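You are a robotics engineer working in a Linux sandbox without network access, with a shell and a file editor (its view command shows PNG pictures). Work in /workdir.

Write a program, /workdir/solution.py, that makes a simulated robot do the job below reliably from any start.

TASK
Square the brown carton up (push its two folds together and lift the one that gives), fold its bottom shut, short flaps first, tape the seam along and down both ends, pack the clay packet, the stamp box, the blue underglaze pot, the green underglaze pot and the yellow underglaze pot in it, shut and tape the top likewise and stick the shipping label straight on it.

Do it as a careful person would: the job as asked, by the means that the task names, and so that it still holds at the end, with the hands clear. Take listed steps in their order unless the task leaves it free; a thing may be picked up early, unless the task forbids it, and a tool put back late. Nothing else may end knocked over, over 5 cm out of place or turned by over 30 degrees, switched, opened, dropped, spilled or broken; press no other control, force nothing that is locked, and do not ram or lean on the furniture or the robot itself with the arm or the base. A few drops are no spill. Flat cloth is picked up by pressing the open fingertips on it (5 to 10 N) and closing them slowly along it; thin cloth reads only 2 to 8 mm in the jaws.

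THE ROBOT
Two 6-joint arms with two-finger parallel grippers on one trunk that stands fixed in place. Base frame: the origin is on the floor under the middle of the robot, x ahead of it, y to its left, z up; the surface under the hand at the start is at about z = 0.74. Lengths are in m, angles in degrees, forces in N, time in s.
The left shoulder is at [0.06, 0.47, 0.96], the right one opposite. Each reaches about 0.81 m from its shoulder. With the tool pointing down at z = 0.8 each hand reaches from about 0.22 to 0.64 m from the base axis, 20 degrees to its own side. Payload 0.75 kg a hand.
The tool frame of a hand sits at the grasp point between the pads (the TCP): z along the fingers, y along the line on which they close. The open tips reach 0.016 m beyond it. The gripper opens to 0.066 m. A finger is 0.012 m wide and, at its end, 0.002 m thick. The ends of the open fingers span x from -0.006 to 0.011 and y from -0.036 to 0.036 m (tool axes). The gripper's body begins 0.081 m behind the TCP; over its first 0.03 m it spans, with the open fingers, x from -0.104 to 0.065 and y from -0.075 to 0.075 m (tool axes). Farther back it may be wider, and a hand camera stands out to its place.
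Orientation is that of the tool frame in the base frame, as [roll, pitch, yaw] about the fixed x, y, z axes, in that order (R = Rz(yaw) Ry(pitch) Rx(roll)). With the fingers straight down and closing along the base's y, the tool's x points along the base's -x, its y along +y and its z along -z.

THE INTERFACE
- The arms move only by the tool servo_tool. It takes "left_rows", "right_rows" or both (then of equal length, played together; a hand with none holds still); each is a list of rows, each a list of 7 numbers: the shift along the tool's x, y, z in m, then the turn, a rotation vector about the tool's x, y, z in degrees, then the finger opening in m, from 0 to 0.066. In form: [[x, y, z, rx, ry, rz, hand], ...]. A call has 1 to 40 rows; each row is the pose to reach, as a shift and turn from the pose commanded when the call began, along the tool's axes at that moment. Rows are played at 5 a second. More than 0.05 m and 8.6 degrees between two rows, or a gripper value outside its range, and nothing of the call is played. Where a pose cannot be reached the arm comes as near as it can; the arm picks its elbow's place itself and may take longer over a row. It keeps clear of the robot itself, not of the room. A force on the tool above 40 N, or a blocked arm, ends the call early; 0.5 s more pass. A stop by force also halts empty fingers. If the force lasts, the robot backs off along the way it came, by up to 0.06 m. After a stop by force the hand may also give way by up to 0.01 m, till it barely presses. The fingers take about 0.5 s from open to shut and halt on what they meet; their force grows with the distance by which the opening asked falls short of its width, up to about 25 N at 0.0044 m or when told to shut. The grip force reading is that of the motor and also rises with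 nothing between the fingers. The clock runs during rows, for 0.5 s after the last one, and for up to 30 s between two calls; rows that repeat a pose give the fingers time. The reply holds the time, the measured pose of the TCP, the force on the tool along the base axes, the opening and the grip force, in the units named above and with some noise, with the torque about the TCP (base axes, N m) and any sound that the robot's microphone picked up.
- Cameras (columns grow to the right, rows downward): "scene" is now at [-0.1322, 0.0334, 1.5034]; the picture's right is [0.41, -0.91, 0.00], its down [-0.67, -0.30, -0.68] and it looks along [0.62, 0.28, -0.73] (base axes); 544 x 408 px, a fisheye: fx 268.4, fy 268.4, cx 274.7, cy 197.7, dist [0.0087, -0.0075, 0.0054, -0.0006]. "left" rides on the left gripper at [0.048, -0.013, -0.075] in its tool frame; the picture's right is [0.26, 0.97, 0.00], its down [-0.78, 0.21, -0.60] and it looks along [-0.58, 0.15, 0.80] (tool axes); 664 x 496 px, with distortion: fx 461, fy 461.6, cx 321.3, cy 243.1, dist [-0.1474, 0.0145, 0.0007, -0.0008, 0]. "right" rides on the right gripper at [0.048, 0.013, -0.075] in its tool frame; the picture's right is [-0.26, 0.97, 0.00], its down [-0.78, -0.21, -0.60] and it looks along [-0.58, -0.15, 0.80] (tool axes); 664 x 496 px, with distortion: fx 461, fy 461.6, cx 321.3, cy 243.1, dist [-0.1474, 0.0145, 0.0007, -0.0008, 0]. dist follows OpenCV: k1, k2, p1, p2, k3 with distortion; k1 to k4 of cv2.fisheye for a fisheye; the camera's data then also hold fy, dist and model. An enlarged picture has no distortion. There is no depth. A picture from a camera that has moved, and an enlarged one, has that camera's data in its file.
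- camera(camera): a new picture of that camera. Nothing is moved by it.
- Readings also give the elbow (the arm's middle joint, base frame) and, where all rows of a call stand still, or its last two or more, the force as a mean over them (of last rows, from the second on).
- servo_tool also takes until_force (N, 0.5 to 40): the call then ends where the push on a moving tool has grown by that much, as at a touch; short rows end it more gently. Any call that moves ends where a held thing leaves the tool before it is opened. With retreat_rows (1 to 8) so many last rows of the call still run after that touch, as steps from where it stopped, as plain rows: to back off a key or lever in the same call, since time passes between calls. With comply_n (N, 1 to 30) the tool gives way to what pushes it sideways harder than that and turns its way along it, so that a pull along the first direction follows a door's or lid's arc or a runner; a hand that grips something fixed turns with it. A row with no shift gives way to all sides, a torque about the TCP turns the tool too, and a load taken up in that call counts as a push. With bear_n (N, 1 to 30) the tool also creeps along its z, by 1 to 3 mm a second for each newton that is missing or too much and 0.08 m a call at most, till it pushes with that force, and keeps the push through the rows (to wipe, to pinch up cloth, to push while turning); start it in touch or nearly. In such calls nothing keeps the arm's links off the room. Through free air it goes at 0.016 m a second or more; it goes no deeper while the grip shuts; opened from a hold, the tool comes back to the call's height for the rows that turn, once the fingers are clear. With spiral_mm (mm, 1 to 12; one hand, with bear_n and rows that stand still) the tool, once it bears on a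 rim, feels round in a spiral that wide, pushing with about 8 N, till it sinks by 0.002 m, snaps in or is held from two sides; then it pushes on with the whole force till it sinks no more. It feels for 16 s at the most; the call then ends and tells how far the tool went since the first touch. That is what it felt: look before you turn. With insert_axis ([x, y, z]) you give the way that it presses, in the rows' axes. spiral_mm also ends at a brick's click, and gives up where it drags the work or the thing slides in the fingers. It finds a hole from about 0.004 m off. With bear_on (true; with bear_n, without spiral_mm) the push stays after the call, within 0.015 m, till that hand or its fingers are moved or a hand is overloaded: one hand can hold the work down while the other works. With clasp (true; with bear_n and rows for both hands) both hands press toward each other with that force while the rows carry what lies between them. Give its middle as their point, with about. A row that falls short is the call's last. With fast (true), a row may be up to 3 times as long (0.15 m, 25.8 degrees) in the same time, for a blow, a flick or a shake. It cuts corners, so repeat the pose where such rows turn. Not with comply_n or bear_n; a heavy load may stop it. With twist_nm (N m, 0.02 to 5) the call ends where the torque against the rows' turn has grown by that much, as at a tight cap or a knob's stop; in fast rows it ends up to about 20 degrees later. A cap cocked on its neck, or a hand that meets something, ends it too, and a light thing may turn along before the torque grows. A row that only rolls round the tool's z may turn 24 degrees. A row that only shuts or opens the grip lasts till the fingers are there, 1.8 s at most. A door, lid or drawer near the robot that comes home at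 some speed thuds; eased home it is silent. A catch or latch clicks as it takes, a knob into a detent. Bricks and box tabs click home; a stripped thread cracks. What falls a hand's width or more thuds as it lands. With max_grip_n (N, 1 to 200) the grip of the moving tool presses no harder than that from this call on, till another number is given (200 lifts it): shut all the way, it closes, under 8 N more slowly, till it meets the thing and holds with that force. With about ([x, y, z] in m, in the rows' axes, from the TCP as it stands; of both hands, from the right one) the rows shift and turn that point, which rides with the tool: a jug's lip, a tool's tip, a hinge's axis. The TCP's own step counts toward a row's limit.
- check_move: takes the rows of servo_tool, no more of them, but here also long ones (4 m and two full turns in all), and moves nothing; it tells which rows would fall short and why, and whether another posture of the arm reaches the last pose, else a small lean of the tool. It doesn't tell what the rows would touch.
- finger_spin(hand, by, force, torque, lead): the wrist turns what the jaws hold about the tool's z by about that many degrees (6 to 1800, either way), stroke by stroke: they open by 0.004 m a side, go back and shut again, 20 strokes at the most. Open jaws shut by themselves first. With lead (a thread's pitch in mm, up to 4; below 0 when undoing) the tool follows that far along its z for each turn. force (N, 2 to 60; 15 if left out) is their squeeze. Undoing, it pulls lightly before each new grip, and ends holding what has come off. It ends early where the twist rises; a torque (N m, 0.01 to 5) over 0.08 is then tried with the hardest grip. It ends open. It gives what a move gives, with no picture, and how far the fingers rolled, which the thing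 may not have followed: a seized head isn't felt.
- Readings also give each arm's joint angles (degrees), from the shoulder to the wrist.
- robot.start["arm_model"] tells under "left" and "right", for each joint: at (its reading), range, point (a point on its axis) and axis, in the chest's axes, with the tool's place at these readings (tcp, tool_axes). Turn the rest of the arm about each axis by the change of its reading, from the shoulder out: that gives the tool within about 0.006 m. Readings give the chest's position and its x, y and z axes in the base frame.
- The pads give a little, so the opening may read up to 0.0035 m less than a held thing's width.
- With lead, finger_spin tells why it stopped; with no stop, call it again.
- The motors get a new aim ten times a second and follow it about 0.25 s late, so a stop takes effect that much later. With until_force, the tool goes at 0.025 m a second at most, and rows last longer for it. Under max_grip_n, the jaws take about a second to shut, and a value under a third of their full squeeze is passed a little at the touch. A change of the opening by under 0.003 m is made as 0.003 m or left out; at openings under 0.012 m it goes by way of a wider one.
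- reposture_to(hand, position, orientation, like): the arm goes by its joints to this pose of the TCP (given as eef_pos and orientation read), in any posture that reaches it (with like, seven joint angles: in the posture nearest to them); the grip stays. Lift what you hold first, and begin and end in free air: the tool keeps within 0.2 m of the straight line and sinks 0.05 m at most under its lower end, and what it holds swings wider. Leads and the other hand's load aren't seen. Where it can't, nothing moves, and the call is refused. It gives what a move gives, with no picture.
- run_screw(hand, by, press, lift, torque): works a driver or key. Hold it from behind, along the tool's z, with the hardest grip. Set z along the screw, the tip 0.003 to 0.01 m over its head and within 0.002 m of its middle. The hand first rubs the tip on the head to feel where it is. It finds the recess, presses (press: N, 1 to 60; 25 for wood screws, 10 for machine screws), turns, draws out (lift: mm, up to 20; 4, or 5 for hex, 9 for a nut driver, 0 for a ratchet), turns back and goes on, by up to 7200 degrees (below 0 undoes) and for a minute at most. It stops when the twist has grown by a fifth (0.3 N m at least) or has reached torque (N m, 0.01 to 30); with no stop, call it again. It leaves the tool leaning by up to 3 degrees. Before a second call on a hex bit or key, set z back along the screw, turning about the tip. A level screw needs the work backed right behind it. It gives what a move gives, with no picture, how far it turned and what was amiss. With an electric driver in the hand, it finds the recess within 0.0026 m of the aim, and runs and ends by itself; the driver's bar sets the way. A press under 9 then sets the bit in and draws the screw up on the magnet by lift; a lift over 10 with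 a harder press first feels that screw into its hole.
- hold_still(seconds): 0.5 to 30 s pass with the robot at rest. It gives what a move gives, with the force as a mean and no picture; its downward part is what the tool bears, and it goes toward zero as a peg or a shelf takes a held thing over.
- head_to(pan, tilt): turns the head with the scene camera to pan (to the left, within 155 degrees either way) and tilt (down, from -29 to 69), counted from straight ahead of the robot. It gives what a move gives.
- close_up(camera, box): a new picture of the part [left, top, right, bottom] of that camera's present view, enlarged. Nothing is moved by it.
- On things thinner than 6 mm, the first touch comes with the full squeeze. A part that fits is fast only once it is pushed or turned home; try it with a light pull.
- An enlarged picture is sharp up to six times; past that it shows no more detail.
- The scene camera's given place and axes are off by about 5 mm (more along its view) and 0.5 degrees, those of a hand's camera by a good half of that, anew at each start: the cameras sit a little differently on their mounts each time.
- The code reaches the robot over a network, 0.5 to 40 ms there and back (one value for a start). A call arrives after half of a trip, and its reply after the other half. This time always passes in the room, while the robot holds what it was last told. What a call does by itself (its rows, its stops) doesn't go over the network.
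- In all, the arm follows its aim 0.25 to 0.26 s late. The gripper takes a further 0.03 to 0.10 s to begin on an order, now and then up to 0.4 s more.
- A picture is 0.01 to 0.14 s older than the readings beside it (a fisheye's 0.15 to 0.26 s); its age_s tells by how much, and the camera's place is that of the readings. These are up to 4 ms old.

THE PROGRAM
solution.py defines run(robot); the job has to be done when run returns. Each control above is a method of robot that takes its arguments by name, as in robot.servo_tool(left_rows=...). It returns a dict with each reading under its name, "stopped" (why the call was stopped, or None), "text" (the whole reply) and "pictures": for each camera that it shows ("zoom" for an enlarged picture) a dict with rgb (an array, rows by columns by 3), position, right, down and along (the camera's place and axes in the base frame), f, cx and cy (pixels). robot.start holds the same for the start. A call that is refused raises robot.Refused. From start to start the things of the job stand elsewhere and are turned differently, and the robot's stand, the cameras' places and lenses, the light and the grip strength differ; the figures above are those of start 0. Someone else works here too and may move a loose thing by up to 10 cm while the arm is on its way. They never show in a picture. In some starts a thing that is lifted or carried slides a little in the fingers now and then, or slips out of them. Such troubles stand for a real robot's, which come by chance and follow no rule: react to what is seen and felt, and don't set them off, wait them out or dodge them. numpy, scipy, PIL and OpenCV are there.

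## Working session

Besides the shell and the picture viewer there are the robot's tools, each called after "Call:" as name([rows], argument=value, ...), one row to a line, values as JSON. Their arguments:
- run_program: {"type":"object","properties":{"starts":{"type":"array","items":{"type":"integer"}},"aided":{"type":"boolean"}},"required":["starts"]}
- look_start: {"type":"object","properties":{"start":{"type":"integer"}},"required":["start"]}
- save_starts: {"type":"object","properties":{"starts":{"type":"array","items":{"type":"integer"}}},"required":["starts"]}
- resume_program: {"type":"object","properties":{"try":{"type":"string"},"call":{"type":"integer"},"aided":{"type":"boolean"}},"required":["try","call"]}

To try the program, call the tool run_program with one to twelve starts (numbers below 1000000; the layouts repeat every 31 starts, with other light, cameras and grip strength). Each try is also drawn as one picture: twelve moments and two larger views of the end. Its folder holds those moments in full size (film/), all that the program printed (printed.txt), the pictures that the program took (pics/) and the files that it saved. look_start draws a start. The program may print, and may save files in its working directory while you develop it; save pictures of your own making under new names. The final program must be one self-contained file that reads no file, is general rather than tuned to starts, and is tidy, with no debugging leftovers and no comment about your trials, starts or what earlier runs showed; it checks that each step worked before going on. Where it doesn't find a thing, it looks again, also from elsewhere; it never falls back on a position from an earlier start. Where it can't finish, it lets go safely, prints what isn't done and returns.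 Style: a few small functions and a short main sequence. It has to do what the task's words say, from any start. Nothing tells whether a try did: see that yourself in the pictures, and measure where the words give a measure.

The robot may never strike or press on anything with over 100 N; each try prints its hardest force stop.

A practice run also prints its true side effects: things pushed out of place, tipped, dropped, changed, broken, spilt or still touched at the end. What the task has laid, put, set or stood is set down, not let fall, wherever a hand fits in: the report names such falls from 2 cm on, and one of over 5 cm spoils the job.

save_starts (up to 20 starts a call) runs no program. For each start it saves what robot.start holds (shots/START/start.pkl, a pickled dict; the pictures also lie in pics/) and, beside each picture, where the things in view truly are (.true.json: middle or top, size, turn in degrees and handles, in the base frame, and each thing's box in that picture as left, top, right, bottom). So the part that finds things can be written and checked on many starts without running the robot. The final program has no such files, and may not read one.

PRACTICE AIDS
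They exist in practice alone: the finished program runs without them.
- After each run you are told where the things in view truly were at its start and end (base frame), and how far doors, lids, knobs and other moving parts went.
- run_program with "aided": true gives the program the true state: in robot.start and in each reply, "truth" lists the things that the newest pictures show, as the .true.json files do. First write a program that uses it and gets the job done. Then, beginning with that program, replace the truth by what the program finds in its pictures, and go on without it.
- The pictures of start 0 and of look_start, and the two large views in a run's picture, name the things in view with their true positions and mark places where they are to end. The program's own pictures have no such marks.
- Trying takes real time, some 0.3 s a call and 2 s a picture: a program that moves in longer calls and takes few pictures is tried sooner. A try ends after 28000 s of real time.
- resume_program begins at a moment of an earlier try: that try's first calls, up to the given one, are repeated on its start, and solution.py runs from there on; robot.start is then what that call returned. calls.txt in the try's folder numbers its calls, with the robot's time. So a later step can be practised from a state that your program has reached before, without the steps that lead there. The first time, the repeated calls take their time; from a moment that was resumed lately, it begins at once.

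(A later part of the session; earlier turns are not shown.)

```bash
cd /workdir; sed -n 1,416p dev/p1_sight.py
```

```text
# ---------------------------------------------------------------- fitting shapes to pictures

# Points on a thing's edges, the edges' directions, the two faces that meet there, and points on its faces.
Shape = namedtuple('Shape', 'points tangents faces body')
# Where a thing stands, how it is turned, and how well its shape fits there (0 to 1).
Place = namedtuple('Place', 'p yaw score', defaults=(1,))


def line(a, b, count, face=Z, other=None):
    points = a + (b - a) * (np.arange(count)[:, None] + 0.5) / count
    return Shape(points, np.tile(unit(b - a), (count, 1)), np.tile([face, face if other is None else other], (count, 1, 1)), np.zeros((0, 3)))


def joined(*shapes):
    return Shape(*map(np.concatenate, zip(*shapes)))


def outline(corners, count):
    """A level polygon, seen from above."""
    shape = joined(*(line(a, b, count) for a, b in zip(corners, np.roll(corners, -1, axis=0))))
    middle = np.mean(corners, axis=0)
    return shape._replace(body=np.concatenate([middle + (shape.points[::2] - middle) * k for k in (0.5, 0.85)]))


def oblong(length, width, z, centre=ZERO):
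    return np.array([centre + (length * i / 2, width * j / 2, z) for i, j in ((1, 1), (-1, 1), (-1, -1), (1, -1))])


def disc(radius, centre):
    return outline(np.array([centre + heading(a) * radius for a in range(0, 360, 12)]), 1)


def walls(length, width, height, count):
    """The feet and the upright edges of a box on the table."""
    feet, out = oblong(length, width, TABLE), (Y, -X, -Y, X)
    shape = joined(*(line(feet[i], feet[(i + 1) % 4], count, out[i]) for i in range(4)),
                   *(line(feet[i], feet[i] + Z * height, count, out[i], out[i - 1]) for i in range(4)))
    return shape._replace(body=shape.points[:4 * count] * (0.8, 0.8, 1) + Z * height * 0.4)


def cuboid(length, width, height, count=6):
    return joined(outline(oblong(length, width, TABLE + height), count), walls(length, width, height, count // 2))


def hue_mask(picture, hues, saturations, values=(0.15, 2)):
    h, s, v = cv2.split(cv2.cvtColor(smooth(picture), cv2.COLOR_RGB2HSV))
    return (abs(wrap(h - np.mean(hues))) <= np.ptp(hues) / 2) & (s >= saturations[0]) & (s <= saturations[1]) & (v > values[0]) & (v < values[1])


def smooth(picture):
    return cv2.GaussianBlur(picture['rgb'].astype(np.float32) / 255, (0, 0), 0.8)


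def coloured(picture, colour):
    """The mask of one of the COLOURS. The green of the pot is told from the table's by how much purer it is."""
    mask = hue_mask(picture, *COLOURS[colour])
    if colour == 'green':
        purity = np.log(smooth(picture)[..., 1] + 0.05) - np.log(smooth(picture)[..., 0] + 0.05)
        table = coloured(picture, 'table')
        mask &= purity > 0.13 + (np.median(purity[table]) if table.mean() > 0.05 else 0.1)
    return mask


COLOURS = {'table': ((58, 175), (0.07, 0.45)), 'card': ((26, 44), (0.33, 0.75)), 'taped card': ((15, 46), (0.3, 1), (0.03, 2)),
           'orange': ((16, 38), (0.55, 1), (0.3, 2)),
           'red': ((-12, 13), (0.5, 1)), 'yellow': ((45, 66), (0.33, 1), (0.35, 2)), 'green': ((105, 170), (0.22, 1)),
           'blue': ((205, 250), (0.3, 1), (0.25, 2)), 'white': ((0, 360), (0, 0.09), (0.58, 2))}


def sampled(picture, image, points):
    """The image's values at these points of space; zero outside it."""
    pixels = project(picture, points).astype(np.float32).reshape(-1, points.shape[-2], 2)
    parts = [cv2.remap(image, part, None, cv2.INTER_LINEAR) for part in np.array_split(pixels, len(pixels) // 30000 + 1)]
    return np.concatenate(parts).reshape(points.shape[:-1] + image.shape[2:])


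def placed(vectors, yaws):
    c, s = (f(yaws).reshape((-1,) + (1,) * (vectors.ndim - 1)) for f in (cos, sin))
    x, y, z = np.moveaxis(vectors, -1, 0)
    return np.stack([c * x - s * y, s * x + c * y, z + 0 * c], axis=-1)


def contrast(picture, image, points, tangents, gap):
    """How much the two sides of each edge differ (0 to 1); what is hidden or out of view counts as undecided."""
    across = np.cross(tangents, points - picture['position'])
    across *= gap / np.linalg.norm(across, axis=-1, keepdims=True)
    a, b = (sampled(picture, image, points + side) for side in (across, -across))
    step = np.linalg.norm(a - b, axis=-1)
    return np.where(np.minimum(a[..., 0], b[..., 0]) <= 0, 0.35, step / (step + 12))


def features(picture, colour):
    """Lightness (below zero on the robot), two axes of colour and the mask of the colour looked for."""
    mask = cv2.GaussianBlur(coloured(picture, colour).astype(np.float32), (0, 0), 0.8)
    lab = cv2.cvtColor(smooth(picture), cv2.COLOR_RGB2Lab)
    robot = ((lab[..., 0] < 36) & (np.linalg.norm(lab[..., 1:], axis=-1) < 4.5) & (colour != 'white')).astype(np.uint8)
    robot = cv2.morphologyEx(robot, cv2.MORPH_OPEN, np.ones((4, 4)))
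    if picture['position'][2] > 1.4:
        cv2.fillPoly(robot, [project(picture, outline(PLATE * (0.5, 1, 1) + X * PLATE[0, 0] / 2, 12).points).astype(np.int32)], 1)
    lab[cv2.dilate(robot, np.ones((5, 5))) > 0, 0] = -1000
    return np.dstack([lab * np.float32([0.6, 1, 1]), mask * 15])


def rate(picture, image, shape, poses, gap):
    shift = (poses * (1, 1, 0))[:, None]
    points, tangents, faces, body = (placed(part, poses[:, 2]) for part in shape)
    seen = np.einsum('knfi,kni->knf', faces, picture['position'] - points - shift).max(axis=-1) > 0
    edges = np.sum(contrast(picture, image, points + shift, tangents, gap) * seen, axis=1) / seen.sum(axis=1)
    return 0.75 * edges + 0.25 * sampled(picture, image, body + shift)[..., 3].mean(axis=1) / 15


def fit(picture, shape, colour, guesses, span, turn):
    """The Place at which the shape fits best, within span and turn of one of the guesses."""
    image, radius = features(picture, colour), np.linalg.norm(shape.points[:, :2], axis=1).max()
    gap = np.clip(radius / 12, 0.003, 0.008)
    step = vec(gap, gap, np.degrees(gap / radius) * (turn > 0)) * 1.3

    def around(poses, counts):
        grid = np.stack(np.meshgrid(*(np.arange(-n, n + 1) for n in counts)), axis=-1).reshape(-1, 3)
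        return (poses[:, None] + grid * step).reshape(-1, 3)

    poses = around(np.array([(*g.p[:2], g.yaw) for g in guesses]), np.round(vec(span, span, turn) / np.maximum(step, 1e-9)))
    pixel = norm(guesses[0].p - picture['position']) / picture['f']
    for keep in (30, 12, 5, 2, 1):
        scores = np.concatenate([rate(picture, image, shape, part, max(gap, 1.2 * pixel)) for part in np.array_split(poses, len(poses) // 1500 + 1)])
        best = poses[np.argsort(-scores)[:keep]]
        step, gap = step / 2, max(gap / 2, 0.001)
        poses = np.unique(around(best, (1, 1, int(turn > 0))).round(6), axis=0)
    return Place(level(best[0], TABLE), best[0, 2], scores.max())


def blobs(picture, colour, z, least, most=1):
    """Places on the level z of the patches of that colour and size (m2), the largest first."""
    _, _, stats, middles = cv2.connectedComponentsWithStats(coloured(picture, colour).astype(np.uint8))
    points = on_level(picture, middles, z)
    areas = stats[:, cv2.CC_STAT_AREA] * np.sum((points - picture['position']) ** 2, axis=1) / picture['f'] ** 2
    return [Place(points[i], 0) for i in np.argsort(-areas) if i and least < areas[i] < most]


# ---------------------------------------------------------------- the head's camera

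# The robot's own base plate, on which the camera's place and colour cast are checked.
PLATE = oblong(0.4184, 1.2008, 0.8364, vec(-0.03, 0, 0))


def calibration(picture):
    """The shift, the turn and the colour gains that make the plate in the picture look as it is."""
    points, tangents, _, _ = joined(*(line(PLATE[i], PLATE[(i + 1) % 4], n) for i, n in enumerate((25, 40, 25, 60))))
    image = cv2.cvtColor(smooth(picture), cv2.COLOR_RGB2Lab)
    out, offsets, arms = np.cross(tangents, Z), np.linspace(-0.025, 0.025, 101), points - picture['position']
    profiles = np.mean([sampled(picture, image, (points + tangents * along)[:, None] + out[:, None] * offsets[:, None])
                        for along in np.linspace(-0.012, 0.012, 9)], axis=0)
    profiles = cv2.GaussianBlur(profiles, (9, 1), 2)
    steps = np.linalg.norm(profiles[:, 4:] - profiles[:, :-4], axis=-1)
    peaks = (steps[:, 1:-1] > 1.3) & (steps[:, 1:-1] >= steps[:, 2:]) & (steps[:, 1:-1] >= steps[:, :-2])
    misses = offsets[3:-3][peaks.argmax(axis=1)]
    normals = np.cross(tangents, arms)
    normals /= np.sum(normals * out, axis=1, keepdims=True)
    rows = np.hstack([normals * 0.005, np.cross(arms, normals) * np.radians(0.5)])
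    good = (profiles[..., 0].min(axis=1) > 0) & peaks.any(axis=1)
    error = least_squares(lambda e: np.r_[(rows @ e + misses)[good] / 0.001, e * 0.7], np.zeros(6), loss='cauchy').x
    grey = np.median(sampled(picture, smooth(picture), outline(oblong(0.14, 0.5, 0.833, X * 0.1), 12).body[None])[0], axis=0)
    return error[:3] * 0.005, turned(error[3:] * 0.5), np.float32(grey.mean() / grey)


def corrected(picture, shift=ZERO, turn=np.eye(3), gains=1):
    glare = np.clip((picture['rgb'].astype(np.float32) - 215) / 40, 0, 1)
    rgb = np.minimum(picture['rgb'] * (gains + (np.maximum(gains, 1) - gains) * glare), 255)
    return dict(picture, rgb=rgb, position=picture['position'] + shift,
                **{axis: turn @ picture[axis] for axis in ('right', 'down', 'along')})


# ---------------------------------------------------------------- finding the things

LENGTH, WIDTH, HEIGHT, FLAP, BOARD = 0.22, 0.15, 0.104, 0.075, 0.0035
BOTTOM_UP, TOP_UP = TABLE + 0.187, TABLE + 0.111

# The lying carton: the middle of its lowest wall, the way from its left fold to its right one, and how far it is open.
Tube = namedtuple('Tube', 'p yaw angle')
# The upright carton: the middle of its upper rim, and the ways of its long walls (to the left) and of its short walls (ahead).
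# The flaps' angles count inward from upright: the far one, the right one, the near one and the left one.
Box = namedtuple('Box', 'top t s flaps', defaults=(None,))


def box_at(top, degrees, skew=0):
    return Box(top, heading(degrees), heading(degrees - 90 + skew))


FLAT = outline(oblong(0.376, 0.259, TABLE + 0.009), 14)
LABEL = outline(oblong(0.114, 0.076, TABLE + 0.075), 10)
HUB = vec(0.129, 0.026, 0)
GUN = joined(disc(0.054, Z * 0.793)._replace(body=np.zeros((0, 3))), disc(0.0375, Z * 0.796), outline(oblong(0.13, 0.021, 0.784, vec(0.005, 0, 0) - HUB), 10))

# The width is what the jaws take, at the height grasp.
Kind = namedtuple('Kind', 'width length height grasp weight colour')
GOODS = {'stamp box': Kind(0.05, 0.075, 0.032, 0.031, 0.6, 'orange'), 'clay packet': Kind(0.052, 0.085, 0.038, 0.031, 3, 'white'),
         **{colour + ' pot': Kind(0.042, 0.042, 0.046, 0.038, 0.8, colour) for colour in ('yellow', 'blue', 'green')}}


def from_above(picture, colour, xs, ys):
    """The mask of a colour on a grid of the table's level."""
    return sampled(picture, coloured(picture, colour).astype(np.float32), np.stack(np.broadcast_arrays(xs[:, None], ys, TABLE), axis=-1)) > 0.5


def find_table(picture):
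    """The near edge and the left edge of the work table."""
    xs, ys = np.arange(0.2, 0.7, 0.004), np.arange(-0.5, 0.6, 0.004)
    green = from_above(picture, 'table', xs, ys)
    near = xs[np.argmax(green[:, ys < 0.22].mean(axis=1) > 0.2)]
    return near, ys[green[(xs > near) & (xs < near + 0.3)].mean(axis=0) > 0.3].max(initial=0)


def best_fit(picture, shape, colour, guesses, span, turn, least=0.45):
    place = fit(picture, shape, colour, guesses[:5], span, turn) if guesses else None
    return place if place and place.score > least else None


def find_flat(picture, near, left):
    xs, ys = np.arange(near, near + 0.42, 0.005), np.arange(-0.65, left, 0.005)
    i, j = np.nonzero(from_above(picture, 'card', xs, ys))
    guesses = [Place(vec(np.median(xs[i]), np.median(ys[j]), TABLE), -70)] if len(i) > 1000 else []
    return best_fit(picture, FLAT, 'card', guesses, 0.06, 90)


def find_label(picture):
    guesses = [g for g in blobs(picture, 'white', LABEL.points[0, 2], 0.002, 0.012) if 0.4 < g.p[0] < 0.8 and -0.15 < g.p[1] < 0.4]
    return best_fit(picture, LABEL, 'white', guesses, 0.03, 50, 0.55)


def find_gun(picture):
    guesses = [g for g in blobs(picture, 'red', 0.796, 0.0015) if g.p[1] < -0.25]
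    place = best_fit(picture, GUN, 'red', guesses, 0.015, 70)
    return place and place._replace(p=level(place.p - rot(Z, place.yaw) @ HUB, TABLE + 0.029))


def fit_good(picture, name, guesses, span, turn):
    kind = GOODS[name]
    if kind.width == kind.length:
        return best_fit(picture, disc(kind.width / 2, Z * (TABLE + kind.height)), kind.colour, guesses, span, 0, 0.55)
    return best_fit(picture, cuboid(kind.width, kind.length, kind.height), kind.colour, guesses, span, turn, 0.4)


def find_good(picture, name, allowed):
    """Where one of the goods stands, among the points that are allowed."""
    orange = GOODS[name].colour == 'orange'
    guesses = [g for g in blobs(picture, GOODS[name].colour, TABLE + 0.03, 0.0002 if orange else 0.0005, 0.008) if allowed(g.p)]
    return fit_good(picture, name, guesses, 0.04 if orange else 0.02, 90)


def carton_faces(foot, t, s, up, height, flaps):
    """A corner and two sides of each wall and each upper flap, for many cartons at once. A flap's angle counts inward."""
    corners = [foot + t * i * (LENGTH + BOARD) / 2 + s * j * (WIDTH + BOARD) / 2 for i, j in ((1, 1), (-1, 1), (-1, -1), (1, -1), (1, 1))]
    faces = []
    for k, (a, b) in enumerate(zip(corners, corners[1:])):
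        rise, angle = up * (height - 0.004 * (k % 2)), flaps[:, k:k + 1]
        inward = np.cross(b - a, up) / norm((b - a)[0])
        faces += [(a, b - a, rise), (a + rise + up * sin(angle) * BOARD, b - a, FLAP * (up * cos(angle) + inward * sin(angle)))]
    return np.array([np.broadcast_arrays(*face) for face in faces], np.float32).transpose(2, 0, 1, 3)


def standing(z, numbers):
    """The numbers are x, y, the seam's heading, the skew and the four flaps' angles."""
    box = box_at(numbers[:, :2] @ [X, Y] + Z * TABLE, numbers[:, 2:3], numbers[:, 3:4])
    return carton_faces(*box[:3], Z, z - TABLE, numbers[:, 4:])


def lying(numbers):
    """The numbers are those of a Tube."""
    yaw, angle = numbers[:, 2:3], numbers[:, 3:4]
    s, up = heading(yaw) * cos(angle) + Z * sin(angle), heading(yaw - 90)
    foot = numbers[:, :2] @ [X, Y] + Z * (TABLE + 0.006) + s * WIDTH / 2 - up * 0.131
    return carton_faces(foot, heading(yaw), s, up, BOTTOM_UP - TABLE, 0 * numbers)


def in_view(picture, faces, points):
    sides = np.concatenate([faces[:, :, 1:], np.cross(faces[:, :, 1:2], faces[:, :, 2:])], axis=2)
    eye, seen = ((p - faces[:, :, :1]) @ np.linalg.inv(sides) for p in (np.float32(picture['position']), points[:, None]))
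    share = eye[..., 2:] / (eye[..., 2:] - seen[..., 2:] + 1e-9)
    across, along, _ = np.moveaxis(abs(eye + (seen - eye) * share - 0.5), -1, 0)
    return ~np.any((share[..., 0] < 0.992) & (across < 0.51) & (along < 0.51), axis=1)


def edge_fit(picture, image, faces, gap):
    """How much better than chance the edges in view show in the picture. A hinge counts as far as its flap is bent."""
    steps = (np.arange(8) + 0.5) / 8
    marks = np.float32([(1, *pair) for step in steps for pair in ((step, 0), (step, 1), (0, step), (1, step))])
    points = (marks @ faces).reshape(len(faces), -1, 3)
    tangents = (np.tile(np.float32([Y, Y, Z, Z]), (len(steps), 1)) @ faces).reshape(points.shape)
    weights = np.tile([(1, 0, 0.5, 0.5), (1, 1, 0.5, 0.5)], (len(faces), 4, len(steps)))
    weights[:, 1::2, ::4] = np.linalg.norm(np.cross(faces[:, 1::2, 2], unit(faces[0, 0, 2])), axis=-1)[..., None] / FLAP
    weights = weights.reshape(len(faces), -1) * in_view(picture, faces, points)
    return np.mean((contrast(picture, image, points, tangents, gap) - 0.35) * weights, axis=1) * 2


def outline_fit(picture, image, faces):
    """How much more card than other things the faces cover in the picture, as a share of the carton's size."""
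    gain = cv2.resize((image[..., 3] / 7.5 - 1) * (image[..., 0] > 0), None, fx=0.25, fy=0.25, interpolation=cv2.INTER_AREA)
    corners = project(picture, np.array([(1, 0, 0), (1, 1, 0), (1, 1, 1), (1, 0, 1)]) @ faces)
    gains = []
    for quads in np.int32(corners.reshape(len(faces), -1, 4, 2) * 4 - 6):
        cover = np.zeros(gain.shape, np.uint8)
        for quad in quads:
            cv2.fillConvexPoly(cover, quad, 1, shift=4)
        gains.append(gain[cover > 0].sum())
    return np.array(gains) / (0.25 * 0.25 * picture['f'] / norm(faces[0, 0, 0] - picture['position'])) ** 2


def fit_carton(picture, faces_of, guess, spread):
    """The numbers, about spread from the guess, at which faces_of(numbers) is most like the picture, and how well its edges show."""
    image, random = features(picture, 'taped card'), np.random.default_rng(0)
    middle, scatter = np.zeros(len(guess)), np.eye(len(guess)) * 4
    for gap in np.geomspace(0.009, 0.0018, 22):
        tries = random.multivariate_normal(middle, scatter, 240)
        faces = faces_of(guess + tries * spread)
        edges = edge_fit(picture, image, faces, gap)
        scores = edges + outline_fit(picture, image, faces) * gap * 50 - 0.005 * np.log1p(tries ** 2).sum(axis=1)
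        best = np.argsort(-scores)[:24]
        scatter = 0.5 * scatter + 0.5 * (tries[best] - middle).T @ (tries[best] - middle) / len(best)
        middle = tries[best].mean(axis=0)
    return guess + middle * spread, edges[best].mean()


def find_tube(picture, guess, spread):
    for scale in (1, 6):
        numbers, score = fit_carton(picture, lying, vec(*guess.p[:2], *guess[1:]), np.maximum(spread, vec(0.005, 0.005, 2, 4) * (scale - 1)))
        if score > 0.045:
            return Tube(level(numbers, TABLE), *numbers[2:])


def find_box(picture, guess):
    z = guess.top[2]
    for spread in (vec(0.012, 0.012, 5, 5, *[8] * 4), vec(0.04, 0.04, 14, 8, *[15] * 4)):
        numbers, score = fit_carton(picture, partial(standing, z), vec(*guess.top[:2], azimuth(guess.t), 0, *guess.flaps), spread)
        log('   score', round(score, 3), ii(numbers[4:]))
        if score > 0.045:
            return box_at(level(numbers, z), *numbers[2:4])._replace(flaps=numbers[4:])


# A thing on the table that hands and carton are to stay clear of; its length lies along yaw.
Block = namedtuple('Block', 'p yaw length width height')


def clearance(points, blocks):
    """The least distance of the points from the blocks; below zero inside."""
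    least = 1
    for block in blocks:
        q = abs((np.reshape(points, (-1, 3)) - level(block.p, TABLE)) @ rot(Z, block.yaw)) - (block.length / 2, block.width / 2, block.height)
        least = min(least, np.min(np.linalg.norm(np.maximum(q, 0), axis=1) + np.minimum(q.max(axis=1), 0)))
    return least


class Bench:
    """What has been seen of the table and the things on it."""

    def __init__(self, bot):
        self.bot, self.goods, self.tube, self.box = bot, {}, None, None
        bot.rest(*bot.arms)
        bot.look()
        self.near, self.left = find_table(bot.scene)
        self.label = bot.find('label', find_label, vec(self.near + 0.33, self.left - 0.18, TABLE + 0.07), 0.22)
        self.see_gun()
        self.see_flat()
        picture = bot.zoom(vec(self.near + 0.2, self.left - 0.22, TABLE), 0.34)
        for name in GOODS:
            self.goods[name] = self.seek(picture, name) or self.see_good(name)

    def see_gun(self):
        self.gun = self.bot.find('tape gun', find_gun, vec(self.near + 0.23, self.left - 0.84, TABLE), 0.3, [self.bot.right])
        return self.gun

    def see_flat(self):
        self.flat = self.bot.find('carton', lambda picture: find_flat(picture, self.near, self.left),
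                                  vec(self.near + 0.19, self.left - 0.5, TABLE), 0.38, self.bot.arms)
        return self.flat

    def see_tube(self, spread):
        self.bot.rest(*self.bot.arms)
        self.tube = self.bot.find('carton', lambda picture: find_tube(picture, self.tube, spread), self.tube.p + heading(self.tube.yaw) * 0.05, 0.28)
        return self.tube

    def see_box(self, long, short, free=None):
        """Look at the upright carton, whose flaps should stand at these angles; the free arms (else both) make way."""
        self.bot.rest(*(self.bot.arms if free is None else free))
        guess = self.box._replace(flaps=(long, short) * 2)
        self.box = self.bot.find('carton', lambda picture: find_box(picture, guess), guess.top - Z * 0.05, 0.24)
        return self.box

    def station(self, z):
        """Where the carton is shut and taped."""
        return box_at(vec(max(0.39, self.near + 0.09), -0.09, z), 138)

    def packing_place(self):
        x = max(0.36, self.near + 0.05)
        return box_at(vec(x, 0.06 + (x - 0.36) / 2, TOP_UP), 90)

    def seek(self, picture, name):
        last = self.goods.get(name)

        def allowed(p):
            on_table = 0.2 < p[0] < self.near + 0.43 and -0.35 < p[1] < self.left
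            return (on_table or (last and norm((p - last.p)[:2]) < 0.14)) and clearance(level(p, TABLE), self.blocks(name)[1:]) > 0.005 and norm(p - level(self.feeder().p, p[2])) > 0.055
        return find_good(picture, name, allowed)

    def see_good(self, name, free=()):
        last = self.goods.get(name)
        point, radius = (last.p, 0.2) if last else (vec(self.near + 0.2, self.left - 0.3, TABLE), 0.4)
        self.goods[name] = self.bot.find(name, lambda picture: self.seek(picture, name), point, radius, free)
        return self.goods[name]

    def feeder(self):
        return Block(self.label.p + heading(self.label.yaw) * 0.014, self.label.yaw, 0.145, 0.12, 0.078)

    def blocks(self, but=None):
        return [self.feeder()] + [Block(place.p, place.yaw, *GOODS[name][:3]) for name, place in self.goods.items() if name != but]
```

```bash
cd /workdir; cat dev/p2_flat.py dev/p2_moves.py
```

```text
# ---------------------------------------------------------------- the lying carton

def together(steps):
    return {arm: [step[arm] for step in steps] for arm in steps[0]}


def on_flat(flat, spot):
    return level(flat.p + rot(Z, flat.yaw) @ spot, FLAT.points[0, 2])


def slide_flat(bot, flat, goal, spots):
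    """Press the fingertips on {arm: spot of the carton} and slide it to goal."""
    def ways(share, force, rise=0.0):
        at = Place(flat.p + (goal.p - flat.p + np.clip((goal.p - flat.p) / 2, -0.006, 0.006)) * share, flat.yaw + (goal.yaw - flat.yaw) * share)
        return {arm: arm.touch(on_flat(at, spot) + Z * rise, frame(-Z, x=level(arm.shoulder - on_flat(at, spot))), 0.02, -Z * force)
                for arm, spot in spots.items()}

    bot.swing(ways(0, 0, 0.14))
    bot.fly(ways(0, 0, 0.025))
    bot.move(together([ways(share, 8) for share in np.linspace(0, 1, 9)]), 0.07)
    bot.fly(together([ways(1, 0), ways(1, 0, 0.14)]))


def bring_flat_in(bot, bench):
    """Slide the flat carton to where both hands reach its folds, clear of the feeder and the tape gun."""
    x = max(bench.near + 0.035, np.clip(bench.label.p[0] - 0.225, 0.33, max(0.38, bench.near + 0.07)))
    hub = bench.gun.p + rot(Z, bench.gun.yaw) @ HUB
    goal = Place(vec(x, max(-0.13, hub[1] + 0.34, bench.gun.p[1] + 0.29), TABLE), -90)
    for _ in range(5):
        bot.rest(*bot.arms)
        flat = bench.see_flat()
        log(bot.n, 'flat', mm(flat.p - goal.p), round(flat.yaw))
        if abs(flat.p - goal.p)[0] < 0.01 and abs(flat.p - goal.p)[1] < 0.025 and abs(flat.yaw - goal.yaw) < 7:
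            return

        def effort(arm, spot):
            points = [on_flat(at, spot) for at in (flat, goal)]
            return max(norm((p - arm.shoulder)[:2]) + (p[0] < bench.near + 0.02) for p in points)

        spots = {arm: min((vec(-x * arm.sign, y, 0) for x, y in product((0.14, 0.1), (-0.08, 0, 0.08))), key=lambda spot: effort(arm, spot))
                 for arm in bot.arms}
        if max(effort(*choice) for choice in spots.items()) < 0.67:
            slide_flat(bot, flat, goal, spots)
        else:
            slide_flat(bot, flat, goal._replace(yaw=flat.yaw), {bot.right: ZERO})
    raise Failure('the flat carton cannot be slid into place')


class Folds:
    """The poses of both hands on the lying carton: the left one stops the left fold, the right one takes the right fold round."""

    def __init__(self, bot, tube):
        self.left, self.right, self.u = bot.left, bot.right, heading(tube.yaw)
        self.stop, self.foot = tube.p - self.u * 0.113 + Z * 0.002, tube.p + self.u * LENGTH / 2 + Z * BOARD

    def wall(self, angle, radius=WIDTH):
        return (self.u * cos(angle) + Z * sin(angle)) * radius

    def side_by_side(self, angle, push):
        R = frame(sloped(-self.u, 54), x=-Z)
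        return at_tip(self.foot + self.wall(angle) + R @ X * 0.006, R, 0.05, push)

    def astride(self, angle, push):
        """The fold in the jaws, which open as it does."""
        slope, opening = np.interp(angle, (84, 100, 135), (42, 56, 68)), np.interp(angle, (42, 60, 88, 100), (0.022, 0.034, 0.054, OPEN))
        R, steep = frame(sloped(-self.u, slope), x=np.cross(self.u, Z)), max(angle, slope)
        depth = opening * cos(slope) / sin(steep) - BOARD / np.tan(np.radians(steep / 2))
        tip = self.foot + self.wall(angle) - self.wall(steep, depth) + self.wall(steep - 90, BOARD)
        return at_tip(tip, R, opening, push, across=-opening / 2 * np.sign(R[2, 1]))

    def ways(self, hold, angle, force=0, down=0, out=0, up=0):
        along = unit(self.u * LENGTH + self.wall(angle))
        R = frame(sloped(self.u, np.interp(angle, (11, 43, 85), (65, 58, 43))), x=np.cross(self.u, Z))
        ways = {self.left: at_tip(self.stop, R, 0, self.u * force - Z * min(3, max(down, force / 6))), self.right: hold(angle, -along * force - Z * down)}
        return {arm: way._replace(p=way.p - self.u * out * arm.sign + Z * up) for arm, way in ways.items()}

    def felt(self, direction):
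        """Take over from the hands where the flat carton's folds are in that direction."""
        missed = [direction * ((arm.p - way.p) @ direction) for arm, way in self.ways(self.side_by_side, 2).items()]
        self.stop, self.foot = self.stop + missed[0], self.foot + missed[1]


def lift_fold(bot, folds):
    """Push the folds together, with the fingertips on the table, and lift the right one."""
    ways = partial(folds.ways, folds.side_by_side)
    bot.swing(ways(2, out=0.03, up=0.12))
    bot.fly(ways(2, out=0.025, up=0.025), 0.1)
    bot.move(ways(2, 0, 3, out=0.025, up=-0.002), 0.04)
    folds.felt(Z)
    bot.move(ways(2, 7, 2), 0.04)
    folds.felt(folds.u)
    bot.move(ways(2, 18, 2), 0.04)
    bot.move(together([ways(*pose) for pose in ((7, 18), (13, 16), (25, 11), (45, 7), (62, 5), (82, 4))]), 0.05)
    bot.call('hold_still', seconds=2)
    bot.fly(together([ways(60, out=0.04, up=0.01), ways(60, out=0.07, up=0.13)]), 0.1)


def overfold(bot, folds, start, seconds):
    """Take the lifted fold and press the carton over as far as it goes, so that it springs back to square."""
    left, right = bot.arms
    ways = partial(folds.ways, folds.astride)

    def wide(pose):
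        return {left: pose[left], right: pose[right]._replace(grip=OPEN)}

    bot.swing(wide(ways(start, out=0.04, up=0.13)))
    bot.fly(wide(ways(start, out=0.035, up=0.02)), 0.1)
    bot.move(together([{left: ways(start, out=0.015)[left], right: wide(ways(start))[right]}] + [ways(start, force) for force in (0, 1, 2, 3)]), 0.04)
    bot.move(together([ways(angle, 4, np.interp(angle, (84, 96), (0, 7))) for angle in (*np.linspace(start, 60, 4), 70, 80, 88, 96)]), 0.05)
    bot.angles()
    bot.move({left: ways(96, out=0.05)[left], right: folds.astride(99, -folds.u * 2 - Z * 9)}, 0.08)
    bot.move({left: ways(96, out=0.15, up=0.1)[left], right: [folds.astride(angle, -folds.u * 2 - Z * down) for angle, down in ((101, 8), (110, 5), (122, 3), (135, 3))]}, 0.08)
    bot.move({right: Way(push=-Z * 14)})
    bot.call('hold_still', seconds=seconds)
    bot.move({right: [folds.astride(angle, -Z * down) for angle, down in ((133, 3), (120, 2), (108, 2), (98, 1))]
              + [wide(ways(98, out=0.02 + gap, up=gap))[right] for gap in (0.015, 0.08)]}, 0.07)


def open_carton(bot, bench):
    """Lift the fold, and fold the carton over till it stays square by itself."""
    for attempt in range(3):
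        if not bench.tube or bench.tube.angle < 18:
            bring_flat_in(bot, bench)
            bench.tube = Tube(bench.flat.p - heading(bench.flat.yaw) * (WIDTH / 2 + 0.01), bench.flat.yaw, 33)
            lift_fold(bot, Folds(bot, bench.tube))
            bench.see_tube(vec(0.003, 0.008, 2, 1.5))
        else:
            overfold(bot, Folds(bot, bench.tube), bench.tube.angle, 5)
            bench.tube = bench.tube._replace(p=bench.tube.p + heading(bench.tube.yaw) * 0.01, angle=91)
            if bench.see_tube(vec(0.005, 0.008, 2, 3)).angle > 82:
                return
    raise Failure('the carton does not open')


def stand_up(bot, bench):
    """Pinch the upper bottom flap, draw the carton nearer and tip it over its far end, so that it stands bottom up."""
    right, tube, depth = bot.right, bench.tube, WIDTH + 0.005
    ahead, across = heading(tube.yaw + 90), heading(tube.yaw)

    def way(edge, tilt, slope, grip=0, out=ZERO):
        hinge = edge - sloped(ahead, tilt) * 0.187 + sloped(ahead, tilt - 90) * depth
        return Way(hinge - sloped(ahead, slope) * 0.05 + out, frame(sloped(ahead, slope), x=across), grip)

    start = tube.p + ahead * 0.131 + across * WIDTH * cos(tube.angle)
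    end = start - ahead * (start[0] + depth / 2 - bench.station(0).top[0] - 0.01)
    before = way(start, 0, 25, OPEN, -sloped(ahead, 25) * 0.06 - Z * 0.035)
    bot.swing({right: before._replace(p=before.p + Z * 0.1)})
    bot.fly({right: before}, 0.1)
    bot.move({right: [way(start, 0, 25, grip, -Z * down) for grip, down in ((OPEN, 0.018), (0.04, 0.01), (0.02, 0), (0, 0), (0, 0), (0, 0), (0, 0))]}, 0.05)
    bot.move({right: [way(start, 15, 40), way((start + end) / 2, 24, 52), way(end, 27, 52)]})
    bot.angles()
    bot.move({right: [way(end, tilt, slope, 0, -Z * down) for tilt, slope, down in
                      ((35, 54, 0.007), (45, 57, 0.009), (60, 59, 0.009), (75, 60, 0.006), (90, 60, 0))]})
    bot.move({right: [Way(grip=0.04), Way()]})
    bot.fly({right: right.touch(right.goal.p - right.goal.R @ Z * 0.07, right.goal.R)})
    bench.box = box_at(level(end + ahead * depth / 2, BOTTOM_UP), tube.yaw + 180)


# ---------------------------------------------------------------- moving the upright carton

DIAGONAL, SLANT = 0.1383, 34.7
CLASP_DEPTH = 0.066


def along_short_flaps(bot, box, angle, radius, opening, lift=0):
    """Each hand along a short flap that leans outward by angle, the flap between its jaws."""
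    ways = {}
    for arm in bot.arms:
        along = Z * cos(angle) + np.cross(Z, box.s) * arm.sign * sin(angle)
        aslant = 0.27 if arm is bot.right else 0
        R = frame(box.s * aslant - along, x=-box.s)
        ways[arm] = arm.touch(box.top - Z * 0.004 + box.t * arm.sign * LENGTH / 2 + along * radius + R @ Z * TIP, R, opening, Z * lift)
    return ways


def only(arms, ways):
    return {arm: ways[arm] for arm in arms}


def pinch_short_flaps(bot, arms, box, angle):
    bot.swing(only(arms, along_short_flaps(bot, box, angle, 0.14, OPEN)))
    bot.fly(only(arms, along_short_flaps(bot, box, angle, 0.055, OPEN)), 0.1)
    bot.move({arm: [Way(grip=grip) for grip in (0.045, 0.03, 0.02, 0.012, 0, 0, 0)] for arm in arms})


def bend_short_flaps(bot, box, start, end):
    bot.move(together([along_short_flaps(bot, box, angle, 0.055, 0) for angle in np.linspace(start, end, 6)]), 0.06)


def carry(bot, box, goal, angle, lift=0.5):
    """Move the carton, and shear it, by its pinched short flaps."""
    turns = [wrap(azimuth(b) - azimuth(a)) for a, b in zip(box[1:3], goal[1:3])]
    path = [Box(box.top + (goal.top - box.top) * k + Z * 0.003, rot(Z, turns[0] * k) @ box.t, rot(Z, turns[1] * k) @ box.s) for k in np.linspace(0, 1, 7)]
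    bot.move(together([along_short_flaps(bot, at, angle, 0.055, 0, lift) for at in path] + [along_short_flaps(bot, goal, angle, 0.055, 0)]), 0.06)


def let_go_of_short_flaps(bot, arms, box, angle):
    bot.move(only(arms, together([along_short_flaps(bot, box, angle, radius, opening)
                                  for radius, opening in ((0.055, 0.02), (0.055, 0.04), (0.055, 0.06), (0.14, 0.06))])), 0.1)


def skew(box):
    """By how much the short walls are turned from square."""
    return wrap(azimuth(box.s) - azimuth(box.t) + 90)


def near_to(box, goal):
    return norm(box.top - goal.top) < 0.02 and abs(wrap(azimuth(box.t) - azimuth(goal.t))) < 5 and abs(skew(box)) < 4


def bring_to(bot, bench, goal, long):
    """Stand the open carton at goal."""
    for _ in range(4):
        if near_to(bench.see_box(long, 0), goal):
            return
        pinch_short_flaps(bot, bot.arms, bench.box, 0)
        carry(bot, bench.box, goal, 0, 0.5 if bench.goods else 2)
        let_go_of_short_flaps(bot, bot.arms, goal, 0)
        bench.box = goal
    raise Failure('the carton cannot be moved into place')


def clasp(bot, centre, direction, roll, force=0, gap=0.0, tilt=6):
    """The open jaws astride two opposite corners; at roll 0 the cameras are up, at -180 down."""
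    ways = {}
    for arm in bot.arms:
        out = heading(direction) * arm.sign
        R = rot(np.cross(out, Z), tilt) @ rot(heading(direction), roll) @ frame(-out, x=Z)
        ways[arm] = at_tip(centre + out * (DIAGONAL - 0.02 + gap), R, 0.04, -out * force)
    return ways


def turn_over(bot, bench):
    """Clasp the carton by two corners, lift it, roll it over and set it on its bottom."""
    box = bench.see_box(90, 90)
    centre, direction = box.top - Z * CLASP_DEPTH, azimuth(box.t) - SLANT
    air = vec(max(0.38, bench.near + 0.06), -0.04, 0.99)
    end = level(air, TABLE + CLASP_DEPTH + 0.008)
    bot.swing(clasp(bot, centre + Z * 0.08, direction, 12, 0, 0.07))
    bot.fly(clasp(bot, centre, direction, 12, 0, 0.05))
    bot.move(clasp(bot, centre, direction, 12, 15), 0.04)
    log('   clasp', *bot.arms); bot.angles()
    bot.move(together([clasp(bot, *pose, 15) for pose in ((centre + Z * 0.04, direction, 12), (air, 100, 12), (air, 100, -78), (air, 100, -168), (end + Z * 0.03, 100, -168))]))
    log('   turned', *bot.arms); bot.angles()
    bot.move(clasp(bot, end, 100, -168, 15), 0.04)
    log('   set', *bot.arms); bot.angles()
    bot.fly(together([clasp(bot, end, 100, -168), clasp(bot, end + Z * 0.01, 100, -168, 0, 0.05), clasp(bot, end + Z * 0.12, 100, -168, 0, 0.07, 30)]), 0.1)
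    bench.box = box_at(level(air, TOP_UP), 75)
```

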